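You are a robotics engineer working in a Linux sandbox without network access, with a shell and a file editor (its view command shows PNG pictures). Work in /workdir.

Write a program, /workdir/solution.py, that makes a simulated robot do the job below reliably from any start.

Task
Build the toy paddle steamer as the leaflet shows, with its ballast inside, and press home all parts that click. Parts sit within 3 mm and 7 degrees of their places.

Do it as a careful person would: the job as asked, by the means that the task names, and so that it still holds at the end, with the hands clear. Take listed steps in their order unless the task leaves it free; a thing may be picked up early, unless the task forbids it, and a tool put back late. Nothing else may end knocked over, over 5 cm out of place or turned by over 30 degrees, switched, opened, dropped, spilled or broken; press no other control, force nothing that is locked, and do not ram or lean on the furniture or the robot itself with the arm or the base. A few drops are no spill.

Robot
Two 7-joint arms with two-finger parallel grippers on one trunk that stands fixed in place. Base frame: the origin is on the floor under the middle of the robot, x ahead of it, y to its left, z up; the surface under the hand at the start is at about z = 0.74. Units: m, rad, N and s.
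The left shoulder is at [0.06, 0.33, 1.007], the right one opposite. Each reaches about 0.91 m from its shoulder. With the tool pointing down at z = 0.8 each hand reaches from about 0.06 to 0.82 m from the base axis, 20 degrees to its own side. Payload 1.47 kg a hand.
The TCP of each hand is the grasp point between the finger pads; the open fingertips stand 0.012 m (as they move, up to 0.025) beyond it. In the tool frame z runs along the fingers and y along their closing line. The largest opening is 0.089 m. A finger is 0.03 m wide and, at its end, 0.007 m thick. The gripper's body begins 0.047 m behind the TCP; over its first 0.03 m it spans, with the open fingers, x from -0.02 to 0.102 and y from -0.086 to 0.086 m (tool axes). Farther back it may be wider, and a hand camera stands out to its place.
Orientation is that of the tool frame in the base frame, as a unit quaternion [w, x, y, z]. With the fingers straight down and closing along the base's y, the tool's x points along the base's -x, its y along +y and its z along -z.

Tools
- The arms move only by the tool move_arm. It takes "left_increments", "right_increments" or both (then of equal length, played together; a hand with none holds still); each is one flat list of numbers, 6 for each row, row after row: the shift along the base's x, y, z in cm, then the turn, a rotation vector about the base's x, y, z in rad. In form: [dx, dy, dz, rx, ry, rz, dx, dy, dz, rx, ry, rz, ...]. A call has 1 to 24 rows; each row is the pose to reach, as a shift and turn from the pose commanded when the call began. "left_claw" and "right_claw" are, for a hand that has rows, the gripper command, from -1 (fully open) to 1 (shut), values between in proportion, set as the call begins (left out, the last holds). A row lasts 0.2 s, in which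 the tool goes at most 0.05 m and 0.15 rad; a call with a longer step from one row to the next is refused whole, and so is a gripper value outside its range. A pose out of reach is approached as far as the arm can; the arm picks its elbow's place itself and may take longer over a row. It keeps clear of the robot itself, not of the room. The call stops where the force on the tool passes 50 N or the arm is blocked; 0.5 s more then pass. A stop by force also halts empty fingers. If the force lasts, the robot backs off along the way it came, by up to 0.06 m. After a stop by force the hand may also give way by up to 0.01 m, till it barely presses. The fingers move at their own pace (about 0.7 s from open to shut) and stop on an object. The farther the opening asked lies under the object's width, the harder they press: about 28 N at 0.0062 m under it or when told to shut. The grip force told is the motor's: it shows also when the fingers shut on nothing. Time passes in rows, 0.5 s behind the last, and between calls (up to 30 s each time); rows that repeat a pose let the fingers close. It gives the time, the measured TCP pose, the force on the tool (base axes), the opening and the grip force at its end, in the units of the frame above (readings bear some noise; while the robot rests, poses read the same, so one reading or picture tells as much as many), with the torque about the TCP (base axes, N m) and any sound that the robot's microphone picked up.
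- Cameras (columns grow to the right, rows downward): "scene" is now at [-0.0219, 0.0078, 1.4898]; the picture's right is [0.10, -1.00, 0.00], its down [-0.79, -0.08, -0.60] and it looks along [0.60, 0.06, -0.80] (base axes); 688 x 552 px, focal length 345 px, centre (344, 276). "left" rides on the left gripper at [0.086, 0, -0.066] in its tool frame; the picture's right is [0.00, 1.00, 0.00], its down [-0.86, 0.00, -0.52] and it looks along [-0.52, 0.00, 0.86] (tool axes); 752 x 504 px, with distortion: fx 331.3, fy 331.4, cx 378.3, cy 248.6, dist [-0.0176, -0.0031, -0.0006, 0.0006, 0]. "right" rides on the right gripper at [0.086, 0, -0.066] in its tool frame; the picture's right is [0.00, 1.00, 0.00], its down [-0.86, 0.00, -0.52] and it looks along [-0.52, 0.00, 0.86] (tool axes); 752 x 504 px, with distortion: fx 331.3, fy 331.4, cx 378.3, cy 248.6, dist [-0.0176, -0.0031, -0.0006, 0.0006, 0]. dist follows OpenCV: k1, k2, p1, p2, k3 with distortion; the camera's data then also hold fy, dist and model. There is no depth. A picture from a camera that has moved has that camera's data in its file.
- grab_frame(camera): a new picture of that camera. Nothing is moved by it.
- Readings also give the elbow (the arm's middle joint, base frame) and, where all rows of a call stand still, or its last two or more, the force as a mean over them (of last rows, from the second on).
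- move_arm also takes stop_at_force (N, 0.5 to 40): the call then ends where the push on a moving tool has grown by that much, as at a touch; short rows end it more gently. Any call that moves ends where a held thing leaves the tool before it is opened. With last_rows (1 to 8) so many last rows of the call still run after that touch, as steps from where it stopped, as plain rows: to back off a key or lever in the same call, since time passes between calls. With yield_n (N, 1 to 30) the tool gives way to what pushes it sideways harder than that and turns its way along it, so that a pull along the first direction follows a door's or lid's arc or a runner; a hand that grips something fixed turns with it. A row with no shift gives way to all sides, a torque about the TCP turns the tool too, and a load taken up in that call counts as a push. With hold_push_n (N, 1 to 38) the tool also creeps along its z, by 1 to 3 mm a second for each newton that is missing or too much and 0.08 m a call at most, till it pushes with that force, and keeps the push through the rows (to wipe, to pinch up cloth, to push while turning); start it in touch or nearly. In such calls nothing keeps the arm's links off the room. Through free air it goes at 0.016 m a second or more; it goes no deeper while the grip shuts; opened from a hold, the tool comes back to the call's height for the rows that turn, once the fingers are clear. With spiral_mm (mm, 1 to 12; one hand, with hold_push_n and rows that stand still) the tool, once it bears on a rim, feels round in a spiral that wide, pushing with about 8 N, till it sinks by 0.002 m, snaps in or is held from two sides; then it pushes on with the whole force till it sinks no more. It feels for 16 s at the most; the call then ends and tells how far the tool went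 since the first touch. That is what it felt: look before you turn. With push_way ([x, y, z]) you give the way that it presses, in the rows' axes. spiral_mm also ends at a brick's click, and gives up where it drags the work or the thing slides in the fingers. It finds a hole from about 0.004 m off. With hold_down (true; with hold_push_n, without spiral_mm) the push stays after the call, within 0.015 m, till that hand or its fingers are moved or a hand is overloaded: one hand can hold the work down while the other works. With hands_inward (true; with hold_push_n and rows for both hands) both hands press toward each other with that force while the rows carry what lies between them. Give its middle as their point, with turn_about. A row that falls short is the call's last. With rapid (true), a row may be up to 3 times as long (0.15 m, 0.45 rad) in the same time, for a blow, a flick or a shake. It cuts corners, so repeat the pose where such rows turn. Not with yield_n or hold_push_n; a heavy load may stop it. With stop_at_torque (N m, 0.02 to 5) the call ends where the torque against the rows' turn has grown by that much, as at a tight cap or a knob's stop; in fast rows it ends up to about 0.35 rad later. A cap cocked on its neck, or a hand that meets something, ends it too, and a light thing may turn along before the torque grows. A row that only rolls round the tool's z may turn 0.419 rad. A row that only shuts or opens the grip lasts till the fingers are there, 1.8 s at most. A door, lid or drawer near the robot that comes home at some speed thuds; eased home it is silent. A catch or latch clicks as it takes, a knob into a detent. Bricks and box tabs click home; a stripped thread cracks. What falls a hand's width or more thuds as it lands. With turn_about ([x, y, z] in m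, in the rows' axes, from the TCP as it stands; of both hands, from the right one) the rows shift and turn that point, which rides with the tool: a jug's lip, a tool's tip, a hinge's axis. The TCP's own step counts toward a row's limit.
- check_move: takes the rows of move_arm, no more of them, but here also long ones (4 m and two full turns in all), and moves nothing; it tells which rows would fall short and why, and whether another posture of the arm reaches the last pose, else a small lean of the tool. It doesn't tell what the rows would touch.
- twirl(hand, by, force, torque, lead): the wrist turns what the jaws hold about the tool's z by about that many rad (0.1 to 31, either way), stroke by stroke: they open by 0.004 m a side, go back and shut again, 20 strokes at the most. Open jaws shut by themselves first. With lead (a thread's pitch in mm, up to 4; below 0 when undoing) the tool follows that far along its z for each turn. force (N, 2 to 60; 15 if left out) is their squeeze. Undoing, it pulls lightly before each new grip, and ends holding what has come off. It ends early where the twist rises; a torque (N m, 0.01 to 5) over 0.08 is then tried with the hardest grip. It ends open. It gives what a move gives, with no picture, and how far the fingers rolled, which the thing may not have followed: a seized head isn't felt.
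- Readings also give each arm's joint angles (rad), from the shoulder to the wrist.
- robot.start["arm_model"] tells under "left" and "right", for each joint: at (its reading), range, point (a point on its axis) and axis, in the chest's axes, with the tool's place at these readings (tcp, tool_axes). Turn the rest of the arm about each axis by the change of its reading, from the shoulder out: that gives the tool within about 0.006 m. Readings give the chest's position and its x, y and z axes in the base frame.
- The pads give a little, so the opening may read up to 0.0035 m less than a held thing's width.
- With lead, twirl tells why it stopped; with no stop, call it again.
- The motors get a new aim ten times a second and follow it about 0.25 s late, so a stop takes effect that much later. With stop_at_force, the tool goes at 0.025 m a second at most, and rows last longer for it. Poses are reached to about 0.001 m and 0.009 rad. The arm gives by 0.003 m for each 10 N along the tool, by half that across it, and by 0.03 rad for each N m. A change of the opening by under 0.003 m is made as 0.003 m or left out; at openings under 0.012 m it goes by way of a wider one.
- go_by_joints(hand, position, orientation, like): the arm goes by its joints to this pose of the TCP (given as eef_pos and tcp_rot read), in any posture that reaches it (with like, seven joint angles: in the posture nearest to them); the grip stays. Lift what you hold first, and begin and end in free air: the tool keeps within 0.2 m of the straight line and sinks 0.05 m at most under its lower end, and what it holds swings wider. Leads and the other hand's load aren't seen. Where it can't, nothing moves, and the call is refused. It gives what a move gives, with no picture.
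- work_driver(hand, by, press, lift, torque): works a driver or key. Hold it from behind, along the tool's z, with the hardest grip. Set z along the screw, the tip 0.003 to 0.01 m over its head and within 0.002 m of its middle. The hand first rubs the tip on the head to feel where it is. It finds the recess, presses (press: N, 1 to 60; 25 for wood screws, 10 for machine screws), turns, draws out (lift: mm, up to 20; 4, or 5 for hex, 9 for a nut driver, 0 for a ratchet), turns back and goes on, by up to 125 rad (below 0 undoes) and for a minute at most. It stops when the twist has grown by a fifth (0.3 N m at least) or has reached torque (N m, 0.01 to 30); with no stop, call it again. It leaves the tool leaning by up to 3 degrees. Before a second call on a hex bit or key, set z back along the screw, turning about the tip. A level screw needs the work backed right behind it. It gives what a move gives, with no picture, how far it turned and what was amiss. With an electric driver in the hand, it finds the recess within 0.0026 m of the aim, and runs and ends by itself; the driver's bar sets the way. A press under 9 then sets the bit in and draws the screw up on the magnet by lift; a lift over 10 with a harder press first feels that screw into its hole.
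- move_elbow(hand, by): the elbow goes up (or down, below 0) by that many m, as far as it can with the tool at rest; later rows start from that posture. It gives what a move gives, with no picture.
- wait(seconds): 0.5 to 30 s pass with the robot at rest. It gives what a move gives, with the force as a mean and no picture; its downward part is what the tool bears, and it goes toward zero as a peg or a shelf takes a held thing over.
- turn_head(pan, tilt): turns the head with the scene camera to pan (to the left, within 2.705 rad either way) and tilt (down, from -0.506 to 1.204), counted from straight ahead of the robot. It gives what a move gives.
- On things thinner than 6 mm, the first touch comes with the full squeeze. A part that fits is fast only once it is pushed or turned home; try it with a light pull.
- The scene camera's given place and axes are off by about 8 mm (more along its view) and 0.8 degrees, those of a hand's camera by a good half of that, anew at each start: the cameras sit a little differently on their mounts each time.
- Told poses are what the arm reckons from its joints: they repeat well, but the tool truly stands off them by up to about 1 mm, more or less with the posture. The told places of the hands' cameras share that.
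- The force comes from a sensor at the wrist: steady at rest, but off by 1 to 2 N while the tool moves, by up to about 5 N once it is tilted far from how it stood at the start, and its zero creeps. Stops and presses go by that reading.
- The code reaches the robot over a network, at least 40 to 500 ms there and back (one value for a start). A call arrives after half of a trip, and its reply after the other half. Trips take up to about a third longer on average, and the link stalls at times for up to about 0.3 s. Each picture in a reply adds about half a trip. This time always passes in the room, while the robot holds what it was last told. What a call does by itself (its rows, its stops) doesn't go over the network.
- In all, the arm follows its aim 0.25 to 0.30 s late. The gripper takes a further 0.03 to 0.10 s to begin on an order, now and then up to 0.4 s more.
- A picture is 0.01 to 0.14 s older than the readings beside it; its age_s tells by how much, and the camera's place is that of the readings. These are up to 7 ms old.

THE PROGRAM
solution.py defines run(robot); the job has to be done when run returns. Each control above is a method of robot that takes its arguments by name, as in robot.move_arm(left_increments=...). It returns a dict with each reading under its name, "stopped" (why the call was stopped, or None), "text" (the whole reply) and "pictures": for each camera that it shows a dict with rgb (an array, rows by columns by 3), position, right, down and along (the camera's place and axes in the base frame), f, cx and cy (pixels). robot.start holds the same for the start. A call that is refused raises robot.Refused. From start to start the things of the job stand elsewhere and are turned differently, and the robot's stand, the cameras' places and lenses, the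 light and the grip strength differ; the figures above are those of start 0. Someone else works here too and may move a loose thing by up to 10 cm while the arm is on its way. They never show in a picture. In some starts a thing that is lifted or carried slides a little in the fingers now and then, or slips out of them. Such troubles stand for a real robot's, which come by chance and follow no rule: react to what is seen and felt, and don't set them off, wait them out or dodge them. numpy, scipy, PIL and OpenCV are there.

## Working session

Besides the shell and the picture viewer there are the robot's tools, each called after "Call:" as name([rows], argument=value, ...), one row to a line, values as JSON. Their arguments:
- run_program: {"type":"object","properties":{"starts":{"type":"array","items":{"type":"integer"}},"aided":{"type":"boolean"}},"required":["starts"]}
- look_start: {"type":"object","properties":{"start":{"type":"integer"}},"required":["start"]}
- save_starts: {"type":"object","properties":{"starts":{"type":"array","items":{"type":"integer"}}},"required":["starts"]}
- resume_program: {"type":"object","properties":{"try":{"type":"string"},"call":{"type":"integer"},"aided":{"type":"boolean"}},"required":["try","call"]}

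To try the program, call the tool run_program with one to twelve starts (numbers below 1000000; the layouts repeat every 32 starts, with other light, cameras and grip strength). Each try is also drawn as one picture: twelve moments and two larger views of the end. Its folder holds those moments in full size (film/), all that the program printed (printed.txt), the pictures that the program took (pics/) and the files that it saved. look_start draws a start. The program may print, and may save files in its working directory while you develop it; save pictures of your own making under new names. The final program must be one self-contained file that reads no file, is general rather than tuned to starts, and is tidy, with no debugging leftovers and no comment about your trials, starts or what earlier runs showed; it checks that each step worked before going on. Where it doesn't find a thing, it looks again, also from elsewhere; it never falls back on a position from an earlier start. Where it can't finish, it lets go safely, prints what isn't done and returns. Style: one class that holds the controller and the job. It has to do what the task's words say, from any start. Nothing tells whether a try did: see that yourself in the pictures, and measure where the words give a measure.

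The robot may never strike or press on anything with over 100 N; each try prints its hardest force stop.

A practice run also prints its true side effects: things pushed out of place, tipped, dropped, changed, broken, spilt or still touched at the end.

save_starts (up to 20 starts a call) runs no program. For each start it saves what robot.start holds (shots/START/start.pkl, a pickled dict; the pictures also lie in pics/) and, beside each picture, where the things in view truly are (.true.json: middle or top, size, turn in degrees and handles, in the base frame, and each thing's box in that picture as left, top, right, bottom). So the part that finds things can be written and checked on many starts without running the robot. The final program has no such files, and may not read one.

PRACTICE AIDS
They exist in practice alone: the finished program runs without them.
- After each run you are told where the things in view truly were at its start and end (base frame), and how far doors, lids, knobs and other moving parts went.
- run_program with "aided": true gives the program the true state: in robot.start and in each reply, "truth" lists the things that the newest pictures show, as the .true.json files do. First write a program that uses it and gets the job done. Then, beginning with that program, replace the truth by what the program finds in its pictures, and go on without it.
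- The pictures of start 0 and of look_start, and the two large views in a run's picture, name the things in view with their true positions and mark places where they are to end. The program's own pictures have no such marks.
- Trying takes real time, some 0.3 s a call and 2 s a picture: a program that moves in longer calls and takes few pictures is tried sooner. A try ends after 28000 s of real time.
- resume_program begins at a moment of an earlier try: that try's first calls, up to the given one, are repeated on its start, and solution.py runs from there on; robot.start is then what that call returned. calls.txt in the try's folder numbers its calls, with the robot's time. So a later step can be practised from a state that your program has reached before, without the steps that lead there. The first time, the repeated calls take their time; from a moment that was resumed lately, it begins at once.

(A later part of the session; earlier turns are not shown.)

```bash
cd /workdir && wc -l src/*.py dev/*.py && cat src/a_geometry.py src/b_parts.py src/c_hand.py
```

```text
   218 src/a_geometry.py
   118 src/b_parts.py
    32 src/c_hand.py
   155 src/d_vision.py
   207 src/e_finding.py
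   181 src/f_arm.py
   286 src/h_job.py
    44 dev/base.py
   192 dev/core.py
    18 dev/ex1.py
    31 dev/ex2.py
    26 dev/ex3.py
    61 dev/ex5.py
    93 dev/fitdims.py
    35 dev/lib.py
    38 dev/log.py
    10 dev/m.py
    68 dev/pmodels.py
     9 dev/survey_ex.py
    14 dev/t_cal.py
    27 dev/t_col.py
    12 dev/t_col2.py
    15 dev/t_dbg.py
    18 dev/t_find.py
    21 dev/t_fit.py
    12 dev/t_fit2.py
    15 dev/t_ik.py
    10 dev/t_map.py
    31 dev/t_plan.py
  1997 total
"""Builds the toy paddle steamer. Lengths are in mm and angles in rad, unless said otherwise."""

from functools import cache
from types import SimpleNamespace as Record

import cv2
import numpy as np
from numpy.linalg import norm
from scipy.spatial import ConvexHull
from scipy.spatial.transform import Rotation

EX, EY, EZ = np.eye(3)
PI = np.pi
rad = np.radians


# ---------------------------------------------------------------- frames

def unit(vector):
    return vector / np.maximum(norm(vector, axis=-1, keepdims=True), 1e-12)


def frame(place=(0, 0, 0), rotation=np.eye(3)):
    pose = np.eye(4)
    pose[:3, :3], pose[:3, 3] = rotation, place
    return pose


def shift(x=0.0, y=0.0, z=0.0):
    return frame((x, y, z))


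def spin(axis, angle):
    return frame(rotation=cv2.Rodrigues(axis * float(angle))[0])


def inv(pose):
    return frame(-pose[:3, :3].T @ pose[:3, 3], pose[:3, :3].T)


def apply(pose, points):
    return np.asarray(points, float) @ pose[:3, :3].T + pose[:3, 3]


def nudged(pose, step):
    """The pose shifted by step[:3] and turned about its own origin by step[3:]."""
    return frame(pose[:3, 3] + step[:3], cv2.Rodrigues(np.array(step[3:], float))[0] @ pose[:3, :3])


def offset(pose, origin):
    """The step that nudges origin into pose."""
    return np.r_[pose[:3, 3] - origin[:3, 3], Rotation.from_matrix(pose[:3, :3] @ origin[:3, :3].T).as_rotvec()]


def heading(vector):
    return np.arctan2(vector[1], vector[0])


def wrap(angle):
    return (angle + PI) % (2 * PI) - PI


# ---------------------------------------------------------------- shapes
# A shape is made of pieces. Those with three columns are the corners of a convex solid. The others
# sample a rounded edge: centre of its fillet, direction, the two faces' normals, radius, sharpness.

def rectangle(length, width, x=0.0, y=0.0):
    return np.array([(-1, -1), (1, -1), (1, 1), (-1, 1)]) * (length / 2, width / 2) + (x, y)


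def circle(count):
    angles = (np.arange(count) + 0.5) * 2 * PI / count
    return np.c_[np.cos(angles), np.sin(angles), np.zeros(count)]


def outward(polygon):
    along = unit(np.roll(polygon, -1, 0) - polygon)
    return np.c_[along[:, 1], -along[:, 0]]


def inset(polygon, by):
    after = outward(polygon)
    before = np.roll(after, 1, 0)
    return polygon - by * (before + after) / (1 + (before * after).sum(1))[:, None]


def samples(corners, along, first, second, radius, sharp=True):
    corners, along, first, second = np.broadcast_arrays(corners, along, first, second)
    core = corners - radius * (first + second) / (1 + (first * second).sum(1))[:, None]
    return [np.c_[core, along, first, second, np.tile([radius, sharp and radius < 1.3], (len(core), 1))]]


def edge(start, end, first, second, radius=0.0, sharp=True, spacing=2.5):
    start, end = np.array(start, float), np.array(end, float)
    count = max(1, round(norm(end - start) / spacing))
    share = (np.arange(count)[:, None] + 0.5) / count
    return samples(start + share * (end - start), unit(end - start), first, second, radius, sharp)


def rim(polygon, z, up, side=1, radius=0.0):
    return sum((edge([*a, z], [*b, z], side * np.r_[normal, 0], up * EZ, radius)
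                for a, b, normal in zip(polygon, np.roll(polygon, -1, 0), outward(polygon))), [])


def posts(polygon, low, high, radius=0.0):
    after = np.c_[outward(polygon), np.zeros(len(polygon))]
    return sum((edge([*point, low], [*point, high], a, b, radius, a @ b < 0.7)
                for point, a, b in zip(polygon, np.roll(after, 1, 0), after)), [])


def solid(polygon, low, high):
    return [np.array([(*point, z) for z in (low, high) for point in polygon], float)]


def block(polygon, low, high, radius=0.0, ends=(1, -1)):
    rims = sum((rim(polygon, high if up > 0 else low, up, 1, radius) for up in ends), [])
    return solid(inset(polygon, 0.25 * radius), low, high) + posts(polygon, low, high, radius) + rims


def walls(polygon, thick, low, high, radius=0.0, ends=(1, -1)):
    inner = inset(polygon, thick)
    pieces = posts(polygon, low, high, radius)
    for i in range(len(polygon)):
        pieces += solid([polygon[i - 1], polygon[i], inner[i], inner[i - 1]], low, high)
    for up in ends:
        z = high if up > 0 else low
        pieces += rim(polygon, z, up, 1, radius) + rim(inner, z, up, -1, radius)
    return pieces


def lathe(profile, hollow=False):
    """A body round the z axis, from its convex section: corners (radius, z, fillet), anticlockwise.
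    A fillet of None marks a corner that runs into something else."""
    section = np.array([corner[:2] for corner in profile], float)
    normals, pieces, outline = outward(section), [], []
    for i, (size, z, fillet) in enumerate(profile):
        (r0, z0), (r1, z1) = normals[i - 1], normals[i]
        cut = 0.6 * (fillet or 0)
        outline += [(size + cut * z0, z - cut * r0), (size - cut * z1, z + cut * r1)]
        if fillet is not None:
            out = circle(max(12, round(4 * size)))
            pieces += samples(out * size + z * EZ, np.cross(EZ, out), r0 * out + z0 * EZ, r1 * out + z1 * EZ,
                              fillet, r0 * r1 + z0 * z1 < 0.5)
        if r1 > 0.99:
            _, top, above = profile[i + 1]
            for a, b in ((EX, EY), (EY, -EX), (-EX, -EY), (-EY, EX)):
                corner = (a + b) * size
                pieces += edge(corner + (z + (fillet or 0)) * EZ, corner + (top - (above or 0)) * EZ,
                               a, b, size, False, 1.5)
    spokes = [np.array([out * size + z * EZ for size, z in outline]) for out in circle(12)]
    if hollow:
        return pieces + [np.r_[spokes[i - 1], spokes[i]] for i in range(12)]
    return pieces + [np.vstack(spokes)]


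def rod(size, low, high, foot=None, top=None):
    return lathe([(0, low, None), (size, low, foot), (size, high, top), (0, high, None)])


def bore(size, z, up, fillet=0.8):
    out = circle(max(12, round(4 * size)))
    return samples(out * size + z * EZ, np.cross(EZ, out), -out, up * EZ, fillet)


def moved(pose, pieces):
    result = [piece.copy() for piece in pieces]
    for piece in result:
        piece[:, :3] = apply(pose, piece[:, :3])
        for column in range(3, min(piece.shape[1], 12), 3):
            piece[:, column:column + 3] = piece[:, column:column + 3] @ pose[:3, :3].T
    return result


def shape(pieces):
    solids = [piece for piece in pieces if piece.shape[1] == 3]
    rows = np.vstack([np.zeros((0, 14))] + [piece for piece in pieces if piece.shape[1] > 3])
    planes = [np.unique(ConvexHull(corners).equations.round(4), axis=0) for corners in solids]
    corners = np.vstack(solids)
    middle = (corners.min(0) + corners.max(0)) / 2
    return Record(core=rows[:, :3], along=rows[:, 3:6], first=rows[:, 6:9], second=rows[:, 9:12],
                  radius=rows[:, 12], sharp=rows[:, 13] > 0, solids=solids, corners=corners, middle=middle,
                  extent=norm(corners - middle, axis=1).max(), planes=np.vstack(planes),
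                  starts=np.cumsum([0] + [len(group) for group in planes[:-1]]))


def hidden(body, eye, points):
    """Which points the body hides from the eye, all in the body's frame."""
    way = points - eye
    near = norm(np.cross(unit(way), body.middle - eye), axis=1) < body.extent
    result = np.zeros(len(points), bool)
    if near.any():
        rate = way[near] @ body.planes[:, :3].T
        share = -(body.planes @ np.r_[eye, 1]) / np.where(rate == 0, 1e-12, rate)
        enter = np.maximum.reduceat(np.where(rate < 0, share, 0), body.starts, 1)
        leave = np.minimum.reduceat(np.where(rate >= 0, share, 1), body.starts, 1)
        result[near] = (np.maximum(enter, 0) < np.minimum(leave, 1)).any(1)
    return result


def contour(body, eye):
    """The body's edges as the eye sees them: points, normals across the line of sight, which of
    them are outlines, and points just clear of the surface."""
    sight = eye - body.core
    first = (sight * body.first).sum(1) > body.radius
    second = (sight * body.second).sum(1) > body.radius
    seen = (first != second) | (first & body.sharp)
    sight, along, radius, outline = sight[seen], body.along[seen], body.radius[seen, None], (first != second)[seen]
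    sight = sight - along * (sight * along).sum(1)[:, None]
    lean = np.minimum(radius / norm(sight, axis=1)[:, None], 1)
    corner = unit(body.first[seen] + body.second[seen])
    across = np.cross(along, unit(sight))
    across *= np.where((across * corner).sum(1) < 0, -1, 1)[:, None]
    across = np.where(outline[:, None], lean * unit(sight) + np.sqrt(1 - lean ** 2) * across, across)
    normal = np.where(outline[:, None], across, corner)
    points = body.core[seen] + radius * normal
    clear = points + (0.35 + np.minimum(0.45 * radius, 0.9)) * normal
    seen = ~hidden(body, eye, clear)
    return points[seen], across[seen], outline[seen], clear[seen]


# ---------------------------------------------------------------- the kit
# Each part's frame has its origin under its middle, z up and x toward the bow, as it sits in the boat.

def boat_outline():
    port = [(-106, 40), (29, 40), (64, 33), (90, 19), (105.8, 3)]
    return np.array([(x, -y) for x, y in port] + port[::-1])


def hull_pieces():
    arm = np.array([(-153.8, 16.5), (-106, 16.5), (-106, 34), (-124, 40), (-133.3, 40), (-136.3, 36.2),
                    (-136.3, 26.7), (-143.7, 26.7), (-143.7, 36.2), (-146.7, 40), (-153.8, 40)])
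    bearer = rim(arm, 3, 1) + rim(arm, -3, -1) + solid(np.r_[arm[:2], [(-106, 26.7), (-153.8, 26.7)]], -3, 3)
    bearer += solid(np.r_[[(-106, 26.7)], arm[2:7]], -3, 3) + solid(np.r_[arm[7:], [(-153.8, 26.7)]], -3, 3)
    bearer += edge((-153.8, 40, -3), (-153.8, 40, 3), -EX, EY) + edge((-153.8, 16.5, -3), (-153.8, 16.5, 3), -EX, -EY)
    return (walls(boat_outline(), 3.1, 0, 35, ends=(1,)) + rim(boat_outline(), 0, -1) + solid(boat_outline(), 0, 3)
            + walls(rectangle(57.1, 27.1, -16), 3, 3, 10, ends=(1,))
            + moved(shift(y=34) @ spin(EX, PI / 2), bearer) + moved(shift(y=-34) @ spin(EX, PI / 2), bearer))


def deck_pieces():
    peg = rod(3.9, 10, 19.2, top=0.9)
    return (block(boat_outline(), 7, 10, 0.5) + solid(inset(boat_outline(), 3.6), 0, 7)
            + block(rectangle(89, 40, -46.2), 10, 22, 0.9, ends=(1,))
            + moved(shift(36, 18), peg) + moved(shift(36, -18), peg)
            + moved(shift(75.8), rod(8.5, 10, 26, top=0.6) + bore(3.5, 26, 1)))


def sun_deck_pieces():
    peg = rod(4.8, 12, 24.2, top=0.9)
    return (block(rectangle(104, 54), 8, 12, 1.2) + block(rectangle(89, 40), 0, 8, 0.9, ends=(-1,))
            + block(rectangle(23, 29, 31), 12, 20, 1.2, ends=(1,)) + moved(shift(-37), peg) + moved(shift(-8), peg))


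def wheel_pieces():
    paddle = block(rectangle(19, 3, 15.5), -27, 27, 0.5)
    return moved(spin(EX, PI / 2), sum((moved(spin(EZ, k * PI / 3), paddle) for k in range(6)), [])
                 + rod(3, -41, 41, 0.6, 0.6) + rod(7.4, -29.2, 29.2, 0.6, 0.6))


def ring_pieces():
    return lathe([(11, 0, 0), (14.2, 0, 0), (16.6, 2.4, 0), (16.6, 5.6, 0), (14.2, 8, 0), (11, 8, 0),
                  (9, 5.6, 0), (9, 2.4, 0)], hollow=True)


def leaflet_pieces():
    """The leaning sheet, as steps that enclose it with some room at the sides."""
    return sum((solid(rectangle(10, 450, x + 5), 0, 1.6 * (x + 10)) for x in range(0, 160, 10)), [])


SHAPES = {name: shape(pieces) for name, pieces in {
    "hull": hull_pieces(),
    "wheel": wheel_pieces(),
    "ballast": block(rectangle(50, 20), 0, 16, 1.2),
    "deck": deck_pieces(),
    "cabin": walls(rectangle(96.2, 47.2), 3.2, 0, 30, 0.45),
    "sun deck": sun_deck_pieces(),
    "funnel": rod(10.55, 0, 26.1, 0.8, 0.8) + rod(8.1, 26.1, 46, top=1.9) + bore(4.8, 0, -1) + bore(5.3, 46, 1),
    "band": lathe([(8.5, 0, 0.7), (11.8, 0, 1), (11.8, 14, 1), (8.5, 14, 0.7)], hollow=True),
    "wheelhouse": walls(rectangle(30, 36), 3, 0, 26, 0.4),
    "roof": block(rectangle(36, 42), 7, 15, 3) + block(rectangle(23, 29), 0, 7, 0.9, ends=(-1,)),
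    "ring": ring_pieces(),
    "barrel": rod(9, 0, 22, 1.8, 1.8) + bore(4, 0, -1),
    "mast": rod(3.2, 0, 15.5, foot=0.8) + rod(6.2, 15.5, 63.5, 0.6, 0.6) + rod(3.1, 63.5, 74, top=0.8),
    "lamp": rod(8, 0, 18.5, 1.5, 7),
    "holder": rod(22, 0, 17.5, 0.6, 0.6),
    "leaflet": leaflet_pieces(),
}.items()}

TABLE = 740.0
UPRIGHT, LYING, ON_SIDE, OVERTURNED = np.eye(4), spin(EY, PI / 2), spin(EX, PI / 2), spin(EX, PI)
ROUND = 24


def faces(axis, width, across, heights, floor=0.0):
    """Two opposite faces to grip: the closing axis, their distance, their extent, and the height
    that the fingers must stay over when the part is in its seat."""
    return Record(axis=axis, width=width, across=across, heights=heights, floor=floor)


def sort(count, tint, folds, rests, *grips, lift=0.0):
    """A kind of part: how many there are, their colour, symmetry about z, ways to rest and faces to grip."""
    return Record(count=count, tint=tint, folds=folds, rests=rests, grips=grips, lift=lift)


# In the order of the search: where two kinds share a colour, the larger comes first.
KINDS = {
    "hull": sort(1, "red", 1, [UPRIGHT], faces(EY, 80, (-36, 4), (12, 34))),
    "deck": sort(1, "cream", 1, [UPRIGHT], faces(EY, 40, (-34, -2), (11, 21), 10)),
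    "sun deck": sort(1, "blue", 1, [UPRIGHT], faces(EY, 54, (-16, 16), (9, 11))),
    "wheel": sort(1, "yellow", 2, [UPRIGHT], faces(EY, 54, (-12, 12), (14, 21), 10.3),
                  faces(EX, 27.6, (-16, 16), (20, 21), 4)),
    "cabin": sort(1, "pale", 2, [UPRIGHT], faces(EY, 47.2, (-16, 16), (12, 29))),
    "wheelhouse": sort(1, "green", 2, [UPRIGHT], faces(EY, 36, (-14, 14), (10, 25)), faces(EX, 30, (-16, 16), (10, 25))),
    "roof": sort(1, "red", 2, [UPRIGHT], faces(EY, 42, (-15, 15), (10, 12)), faces(EX, 36, (-16, 16), (10, 12))),
    "ring": sort(1, "teal", ROUND, [UPRIGHT], faces(EY, 33.2, (0, 0), (3, 5))),
    "lamp": sort(1, "yellow", ROUND, [UPRIGHT], faces(EY, 16, (0, 0), (2, 11), -5)),
    "funnel": sort(2, "orange", ROUND, [LYING], faces(EY, 21.1, (0, 0), (2, 25))),
    "mast": sort(1, "pale", ROUND, [UPRIGHT], faces(EY, 12.4, (0, 0), (40, 63), 16), lift=4),
    "ballast": sort(1, "pale", 2, [UPRIGHT], faces(EY, 20, (-16, 16), (8, 15), 7), faces(EX, 50, (-9, 9), (8, 15), 7)),
    "band": sort(2, "black", ROUND, [UPRIGHT], faces(EY, 23.6, (0, 0), (2, 13), -5)),
    "barrel": sort(2, "brown", ROUND, [LYING], faces(EY, 18, (0, 0), (2, 20))),
}


def new_thing(kind, pose):
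    return Record(kind=kind, shape=SHAPES[kind], pose=pose)


def middle_of(thing):
    return apply(thing.pose, thing.shape.middle)


def resting(kind, rest, level=TABLE):
    """The pose of a part that rests this way up, with its middle over the origin."""
    pose = rest @ shift(*-SHAPES[kind].middle)
    return shift(z=level - apply(pose, SHAPES[kind].corners)[:, 2].min()) @ pose


# ---------------------------------------------------------------- the gripper, in its tool frame

FULL_OPENING = 89.0
CAMERA_PLACE, CAMERA_WAY = np.array([86.0, 0, -66]), np.array([-0.5175, 0, 0.8556])


def tip_depth(opening):
    """How far the fingertips stand beyond the TCP; the fingers swing on links."""
    return np.sqrt(55 ** 2 - (opening / 2 - 9) ** 2) - 29.9


def box(x, y, z):
    return [np.array([(a, b, c) for a in x for b in y for c in z], float)]


def finger_pieces(opening):
    y, z = opening / 2, tip_depth(opening)
    knuckle = [(y + 2, z - 40), (y + 16, z - 40), (y + 33, z - 59), (y + 2, z - 75)]
    link = [(y + 25, z - 58), (y + 51 - 0.22 * y, z - 60 - 0.3 * y), (y + 51 - 0.22 * y, z - 85), (y + 2, z - 85)]
    finger = box((-15.5, 15.5), (y, y + 7), (z - 41, z)) + box((-9, 9), (y + 7, y + 13), (z - 41, z - 10))
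    finger += [np.array([(x, *point) for x in (-half, half) for point in section])
               for half, section in ((15, knuckle), (7, link))]
    return finger + moved(spin(EZ, PI), finger)


def body_pieces():
    palm = np.r_[box((-27, 27), (-52, 52), (-47,))[0], box((-39, 39), (-52, 52), (-160,))[0]]
    stalk = np.r_[box((30,), (-6, 6), (-130, -114))[0], box((82,), (-6, 6), (-98, -84))[0]]
    camera = np.array([(x, y, z) for y in (-16, 16) for x, z in ((70, -74), (95, -59), (110, -85), (88, -102))])
    return [palm, stalk, camera] + box((-59, -30), (-19, 19), (-122, -80)) + box((-42, 42), (-58, 58), (-300, -160))
```

```bash
cd /workdir && cat src/d_vision.py src/e_finding.py
```

```text
# ---------------------------------------------------------------- cameras

def new_view(picture, errors=np.zeros(10), screens=()):
    """A picture with its camera's pose and optics; screens are things that stand before the lens."""
    axes = np.array([picture["right"], picture["down"], picture["along"]]).T
    told = frame(1000 * np.array(picture["position"]), Rotation.from_matrix(axes).as_matrix())
    image = cv2.GaussianBlur(picture["rgb"].astype(np.float32), (0, 0), 0.7)
    optics = np.array([picture["f"], picture.get("fy", picture["f"]), picture["cx"], picture["cy"],
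                       *picture.get("dist", np.zeros(5))])
    view = Record(told=told, optics=optics, image=image, screens=list(screens))
    correct(view, errors)
    return view


def correct(view, errors):
    """errors: the camera's shift and turn on its mount, then those of its focal length, centre and k1."""
    view.pose = view.told @ nudged(np.eye(4), errors[:6])
    view.focal, view.centre = view.optics[:2] * (1 + errors[6]), view.optics[2:4] + errors[7:9]
    view.lens = view.optics[4:] + np.r_[errors[9], 0, 0, 0, 0]


def project(view, points):
    local = apply(inv(view.pose), points)
    x, y = (local[:, :2] / np.maximum(local[:, 2:], 1)).T
    k1, k2, p1, p2, k3 = view.lens
    square = np.minimum(x * x + y * y, 3)
    gain = 1 + square * (k1 + square * (k2 + square * k3))
    return np.c_[x * gain + 2 * p1 * x * y + p2 * (square + 2 * x * x),
                 y * gain + p1 * (square + 2 * y * y) + 2 * p2 * x * y] * view.focal + view.centre


def on_level(view, pixels, z):
    """Where the lines of sight through these pixels meet the height z."""
    flat = (np.reshape(pixels, (-1, 1, 2)) - view.centre) / view.focal
    flat = cv2.undistortPoints(flat, np.eye(3), view.lens).reshape(-1, 2)
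    rays = np.c_[flat, np.ones(len(flat))] @ view.pose[:3, :3].T
    return view.pose[:3, 3] + rays * (z - view.pose[2, 3]) / np.minimum(rays[:, 2:], -1e-3)


def pick_from(image, pixels, method=cv2.INTER_LINEAR):
    return cv2.remap(image, pixels.astype(np.float32), None, method, borderMode=cv2.BORDER_REPLICATE)


def in_sight(view, points, others):
    """Which points are in the picture and not behind one of the others."""
    pixels, eye = project(view, points), view.pose[:3, 3]
    seen = (pixels > 4).all(1) & (pixels < np.array(view.image.shape[1::-1]) - 5).all(1)
    seen &= (points - eye) @ view.pose[:3, 2] > 25
    for other in [*others, *view.screens]:
        back = inv(other.pose)
        if seen.any():
            seen[seen] = ~hidden(other.shape, apply(back, eye), apply(back, points[seen]))
    return seen


def visible_edges(view, thing, others=()):
    points, normals, outline, clear = contour(thing.shape, apply(inv(thing.pose), view.pose[:3, 3]))
    seen = in_sight(view, apply(thing.pose, clear), [other for other in others if other is not thing])
    return apply(thing.pose, points[seen]), normals[seen] @ thing.pose[:3, :3].T, outline[seen]


def edge_pixels(view, points, normals):
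    """The edges' pixels, their directions in the picture and the pixels to a millimetre."""
    pixels = project(view, points)
    step = 10 * (project(view, points + 0.1 * normals) - pixels)
    return pixels, unit(step), norm(step, axis=1)


# ---------------------------------------------------------------- fitting shapes to pictures

def match(view, thing, others, reach):
    """Looks across each of the thing's edges, reach pixels each way, for an edge in the picture."""
    points, normals, outline = visible_edges(view, thing, others)
    if len(points) < 4:
        return None
    pixels, ways, scale = edge_pixels(view, points, normals)
    steps = np.arange(-reach - 1.5, reach + 1.6, 0.5)
    line, side = pixels[:, None] + steps[:, None] * ways[:, None], ways[:, None, ::-1] * (1, -1)
    left, middle, right = (pick_from(view.image, line + k * side, cv2.INTER_CUBIC) for k in (-1, 0, 1))
    profile = (left + middle + right) / 3
    across = norm(profile[:, 4:] - profile[:, :-4], axis=2) / 2
    strength = np.maximum(across - 0.35 * norm(left - right, axis=2)[:, 2:-2], 0)[:, 1:-1]
    peaks = (across[:, 1:-1] >= across[:, 2:]) & (across[:, 1:-1] > across[:, :-2])
    merit = peaks * np.sqrt(strength) * np.exp(-(steps[3:-3] / reach) ** 2)
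    row, best = np.arange(len(points)), merit.argmax(1)
    before, peak, after = (across[row, best + k] for k in range(3))
    found = merit[row, best] > 0
    miss = found * (steps[best + 3] + 0.25 * (before - after) / np.minimum(before - 2 * peak + after, -1e-6))
    weight = found * np.clip((strength[row, best] - 2) / 7, 0, 1)
    return Record(view=view, thing=thing, points=apply(inv(thing.pose), points), outline=outline, ways=ways,
                  normals=normals @ view.pose[:3, :3] * scale[:, None], pixels=pixels + miss[:, None] * ways,
                  miss=miss, weight=weight, trust=weight / (1 + (4 * miss / reach) ** 2))


def freedom(members, origin, spread):
    """Things that may move as one about origin; spread: how far, along and round its axes.
    With no origin, the members are views that share their camera's errors."""
    return Record(members=members, poses=[member.pose for member in members], origin=origin,
                  spread=np.array(spread, float), step=np.zeros(len(spread)))


def slopes(m, points, unknown):
    """How a match's errors change with the unknown's step."""
    normals = m.normals @ m.view.pose[:3, :3].T
    origin = m.view.pose if unknown.origin is None else unknown.origin
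    rows = np.c_[normals @ origin[:3, :3], np.cross(points - origin[:3, 3], normals) @ origin[:3, :3]]
    if unknown.origin is None:
        out = m.pixels - m.view.centre
        zoom = (out * m.ways).sum(1)
        return np.c_[-rows, zoom, m.ways, zoom * ((out / m.view.focal) ** 2).sum(1)]
    return rows


def solve(matches, unknowns):
    """One least-squares step for all the unknowns."""
    ends = np.cumsum([len(unknown.step) for unknown in unknowns])
    stiffness = np.concatenate([unknown.spread ** -2 for unknown in unknowns])
    normal, pull = np.diag(stiffness), -stiffness * np.concatenate([unknown.step for unknown in unknowns])
    for m in matches:
        points = apply(m.thing.pose, m.points)
        error = ((project(m.view, points) - m.pixels) * m.ways).sum(1)
        rows = np.zeros((len(points), len(pull)))
        for end, unknown in zip(ends, unknowns):
            if any(member is m.thing or member is m.view for member in unknown.members):
                rows[:, end - len(unknown.step):end] = slopes(m, points, unknown)
        weight = m.trust * 16 / np.sqrt(len(points))
        # Blur swells or shrinks an outline as a whole, which must not be taken for distance.
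        swell, give = rows.T @ (weight * m.outline), weight @ m.outline + 16
        normal += rows.T @ (rows * weight[:, None]) - np.outer(swell, swell) / give
        pull -= rows.T @ (weight * error) - swell * ((weight * m.outline) @ error) / give
    for unknown, step in zip(unknowns, np.split(np.linalg.solve(normal, pull), ends[:-1])):
        unknown.step = unknown.step + step
        for member, pose in zip(unknown.members, unknown.poses):
            if unknown.origin is None:
                correct(member, unknown.step)
            else:
                member.pose = unknown.origin @ nudged(np.eye(4), unknown.step) @ inv(unknown.origin) @ pose


def fit(views, groups, others, reaches=(6, 4, 2.5, 1.5, 1.5), mounts=()):
    """Moves the groups till their edges lie on those in the views. Gives the last matches."""
    matches = []
    for reach in reaches:
        matches = [match(view, thing, others, reach) for view in views for group in groups for thing in group.members]
        matches = [m for m in matches if m]
        solve(matches, [*groups, *mounts])
    return matches


def agreement(matches, least=12):
    """The share of the edges in sight that the pictures bear out."""
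    count = sum(len(m.miss) for m in matches)
    return sum((m.weight * (abs(m.miss) < 1)).sum() for m in matches) / max(count, least)


# ---------------------------------------------------------------- finding things

WOOD = np.array([190, 135, 72])
# Ranges of hue (degrees), saturation and value, once the picture is balanced on the table's wood.
TINTS = {
    "wood": ((24, 39), (0.42, 0.8), (0.4, 1.1)),
    "red": ((-12, 14), (0.48, 1), (0.25, 2)),
    "orange": ((14, 34), (0.79, 1), (0.62, 2)),
    "brown": ((13, 27), (0.52, 1), (0.17, 0.6)),
    "yellow": ((38, 60), (0.72, 1), (0.35, 2)),
    "cream": ((39, 64), (0.24, 0.6), (0.68, 2)),
    "green": ((62, 135), (0.4, 1), (0.06, 2)),
    "teal": ((140, 190), (0.33, 1), (0.25, 2)),
    "blue": ((195, 235), (0.2, 1), (0.25, 2)),
    "pale": ((-60, 300), (0, 0.38), (0.35, 2)),
    "black": ((-60, 300), (0, 1), (0, 0.24)),
}
CELL = 2.0
CORNER = np.array([260.0, -700.0])
GRID = np.mgrid[0:370, 0:700].transpose(1, 2, 0) * CELL + CORNER


def height_map(things):
    """The height of the highest thing over each square millimetre of the table."""
    heights = np.full((2 * GRID.shape[0], 2 * GRID.shape[1]), TABLE, np.float32)
    solids = [apply(thing.pose, corners) for thing in things for corners in thing.shape.solids]
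    for corners in sorted(solids, key=lambda corners: corners[:, 2].max()):
        outline = cv2.convexHull((16 * (corners[:, :2] - CORNER)[:, ::-1]).astype(np.int32))
        cv2.fillConvexPoly(heights, outline, corners[:, 2].max(), shift=4)
    return heights


def disc(radius):
    return cv2.getStructuringElement(cv2.MORPH_ELLIPSE, (2 * radius + 1,) * 2)


def room_left(table, things):
    """For each cell of the grid, how far it is from these things and from the table's edges."""
    free = table & (height_map(things)[::2, ::2] <= TABLE)
    return CELL * cv2.distanceTransform(np.pad(free, 1).astype(np.uint8), cv2.DIST_L2, 5)[1:-1, 1:-1]


def hsv(image):
    colours = cv2.cvtColor((image / 255).astype(np.float32), cv2.COLOR_RGB2HSV)
    colours[..., 0] = (colours[..., 0] + 60) % 360 - 60
    return colours


def tinted(view, tint):
    """The pixels of this colour, as ones."""
    def within(colours, ranges):
        return cv2.inRange(colours, *np.array(ranges, float).T) > 0

    if not hasattr(view, "colours"):
        wood = view.image[within(hsv(view.image), TINTS["wood"])]
        view.colours = hsv(view.image * (WOOD / np.median(wood, 0) if len(wood) > 5000 else 1))
    return within(view.colours, TINTS[tint]).astype(np.float32)


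def silhouette(view, things):
    mask = np.zeros(view.image.shape[:2], np.uint8)
    for thing in things:
        for corners in thing.shape.solids:
            corners = apply(thing.pose, corners)
            if apply(inv(view.pose), corners)[:, 2].min() > 5:
                cv2.fillConvexPoly(mask, cv2.convexHull((16 * project(view, corners)).astype(np.int32)), 1, shift=4)
    return mask


def colour_map(views, tint, levels, known=()):
    """For each cell of the grid, the share of the views that show the colour at these heights over it."""
    votes, voters = np.zeros((2, *GRID.shape[:2]), np.float32)
    for view in views:
        free = 1.0 - (cv2.dilate(silhouette(view, view.screens), disc(10))
                      | cv2.dilate(silhouette(view, known), disc(3))).astype(np.float32)
        free[[0, -1]], free[:, [0, -1]] = 0, 0
        for level in levels:
            points = np.insert(GRID[2::5, 2::5], 2, level, axis=2)
            pixels = project(view, points.reshape(-1, 3)).reshape(*points.shape[:2], 2)
            pixels, depth = (cv2.resize(coarse, votes.shape[::-1])
                             for coarse in (pixels, (points - view.pose[:3, 3]) @ view.pose[:3, 2]))
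            weight = pick_from(free, pixels) * (depth > 40) * (300 / np.maximum(depth, 150)) ** 2
            votes += weight * pick_from(tinted(view, tint), pixels)
            voters += weight
    return votes / (voters + 0.05)


def patches(shares, length, width, count):
    """The middles of the patches of about this size that stand out best."""
    inner = max(3, int(np.sqrt(length * width) / CELL) | 1)
    contrast = cv2.blur(shares, (inner, inner)) - cv2.blur(shares, (3 * inner, 3 * inner))
    for _ in range(count):
        if contrast.max() > 0.04:
            peak = place = GRID.reshape(-1, 2)[contrast.argmax()]
            for _ in range(4):
                near = norm(GRID - place, axis=2) < 0.62 * max(length, width)
                place = np.average(GRID[near], 0, shares[near] + 1e-6)
            contrast[near | (norm(GRID - peak, axis=2) < inner * CELL)] = 0
            yield place


def edge_field(view, tint, blur):
    """How strongly, and which way, edges run near this colour: as the cosine and sine of twice their angle."""
    gx, gy = (cv2.Sobel(view.image, -1, *order, scale=1 / 8) for order in ((1, 0), (0, 1)))
    xx, yy, xy = (gx * gx).sum(2), (gy * gy).sum(2), (gx * gy).sum(2)
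    near = np.minimum(5 * cv2.blur(tinted(view, tint), (9, 9)), 1)
    return cv2.GaussianBlur(np.dstack([xx - yy, 2 * xy]) * (near / (xx + yy + 100))[..., None], (0, 0), blur)


def rough_poses(kind, rest, place, views, known):
    """The likeliest few poses of a part that rests near this place."""
    spacing = max(0.06 * SHAPES[kind].extent, 1.3)
    shifts = np.mgrid[-8:9, -8:9, 0:1].reshape(3, -1).T * spacing
    folds = KINDS[kind].folds if abs(rest[2, 2]) > 0.9 else 1
    yaws = np.arange(0, 2 * PI / folds - 0.01, PI / 18) if folds < ROUND else [0]
    poses = [shift(*place) @ spin(EZ, yaw) @ rest for yaw in yaws]
    scores = np.zeros((len(poses), len(shifts)))
    for view in views:
        field = edge_field(view, KINDS[kind].tint, 0.8 * spacing * view.focal[0] / norm(view.pose[:3, 3] - poses[0][:3, 3]))
        for score, pose in zip(scores, poses):
            points, normals, _ = visible_edges(view, new_thing(kind, pose), known)
            if len(points) > 4:
                stride = len(points) // 100 + 1
                points, normals = points[::stride], normals[::stride]
                u, v = edge_pixels(view, points, normals)[1].T
                pixels = project(view, (points + shifts[:, None]).reshape(-1, 3)).reshape(len(shifts), -1, 2)
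                score += stride * (pick_from(field, pixels) * np.c_[u * u - v * v, 2 * u * v]).sum((1, 2))
    best = scores.max(1)
    peaks = [i for i in np.argsort(-best) if best[i] >= max(best[i - 1], best[(i + 1) % len(best)])]
    return [shift(*shifts[scores[i].argmax()]) @ poses[i] for i in peaks[:4] if best[i] > 0.5 * best.max()]


def nearest_views(views, point, count):
    """The views that show the point best."""
    def remoteness(view):
        local = apply(inv(view.pose), point)
        return norm(local) * (1 + (local[0] ** 2 + local[1] ** 2) / local[2] ** 2)

    return sorted((view for view in views if in_sight(view, point[None], ())[0]), key=remoteness)[:count]


def colour_share(thing, views, known=()):
    """How much of the thing's silhouette has its colour."""
    masks = [silhouette(view, [thing]) > silhouette(view, [*view.screens, *known]) for view in views]
    return (sum(tinted(view, KINDS[thing.kind].tint)[mask].sum() for view, mask in zip(views, masks))
            / max(sum(mask.sum() for mask in masks), 30))


def on_table(thing, slack=10.0, rise=0.3):
    return freedom([thing], frame(middle_of(thing)), (slack, slack, rise, 0.001, 0.001, 0.3))


def locate(kind, rest, place, views, known):
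    """The ways that a part fits near this place, each with a score of how well it does."""
    found = []
    views = nearest_views(views, np.r_[place, TABLE + 10], 3)
    for pose in rough_poses(kind, rest, place, views[:2], known) if views else []:
        thing = new_thing(kind, pose)
        wide = max(0.1 * thing.shape.extent, 4)
        matches = fit(views, [on_table(thing, rise=2)], known, (wide, wide, (wide + 4) / 2, 4, 3, 2, 1.5))
        thing.score = agreement(matches, 0.25 * len(thing.shape.core)) * min(1, 0.3 + 2 * colour_share(thing, views, known))
        found.append(thing)
    return distinct(found)


def find(kind, views, table, known, count):
    """Up to count parts of this kind on the table, other than the known ones."""
    found, free = [], room_left(table, known) > 8
    for rest in KINDS[kind].rests:
        rest = resting(kind, rest, TABLE + KINDS[kind].lift)
        span = np.ptp(apply(rest, SHAPES[kind].corners), axis=0)
        shares = colour_map(views, KINDS[kind].tint, TABLE + span[2] * np.array([0.35, 0.6, 0.85]), known)
        for place in patches(shares * free, *span[:2], 14):
            found = distinct(found + locate(kind, rest, place, views, known))
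            if sum(thing.score > 0.7 for thing in found) >= count:
                return found[:count]
    return [thing for thing in found[:count] if thing.score > 0.5]


def distinct(things):
    """The best scoring things, one for each place."""
    chosen = []
    for thing in sorted(things, key=lambda thing: -thing.score):
        if all(norm(middle_of(thing) - middle_of(other)) > 16 for other in chosen):
            chosen.append(thing)
    return chosen


def find_table(views):
    """The cells of the grid that lie on the table, and the leaflet, at whose foot the wood ends."""
    wood = colour_map(views, "wood", [TABLE])
    _, labels, sizes, _ = cv2.connectedComponentsWithStats(cv2.erode((wood > 0.6).astype(np.uint8), disc(2)))
    outline = cv2.convexHull(np.argwhere(labels == 1 + sizes[1:, 4].argmax())[:, ::-1].astype(np.int32))
    table = cv2.fillConvexPoly(np.zeros(wood.shape, np.uint8), outline, 1) > 0
    local = np.mgrid[-170:171:2, -560:561:2].transpose(1, 2, 0)
    best, pose = -np.inf, None
    for yaw in rad(np.arange(-24, 25, 1.5)):
        turned = shift(800, 0, TABLE) @ spin(EZ, yaw)
        cells = (local @ turned[:2, :2].T + turned[:2, 3] - CORNER) / CELL
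        strips = cv2.blur(pick_from(wood, cells[..., ::-1]), (210, 6))
        drop = strips[:-6] - strips[6:]
        i, j = np.unravel_index(drop.argmax(), drop.shape)
        if drop[i, j] > best:
            best, pose = drop[i, j], turned @ shift(*local[i + 3, j])
    return table, new_thing("leaflet", pose)
```

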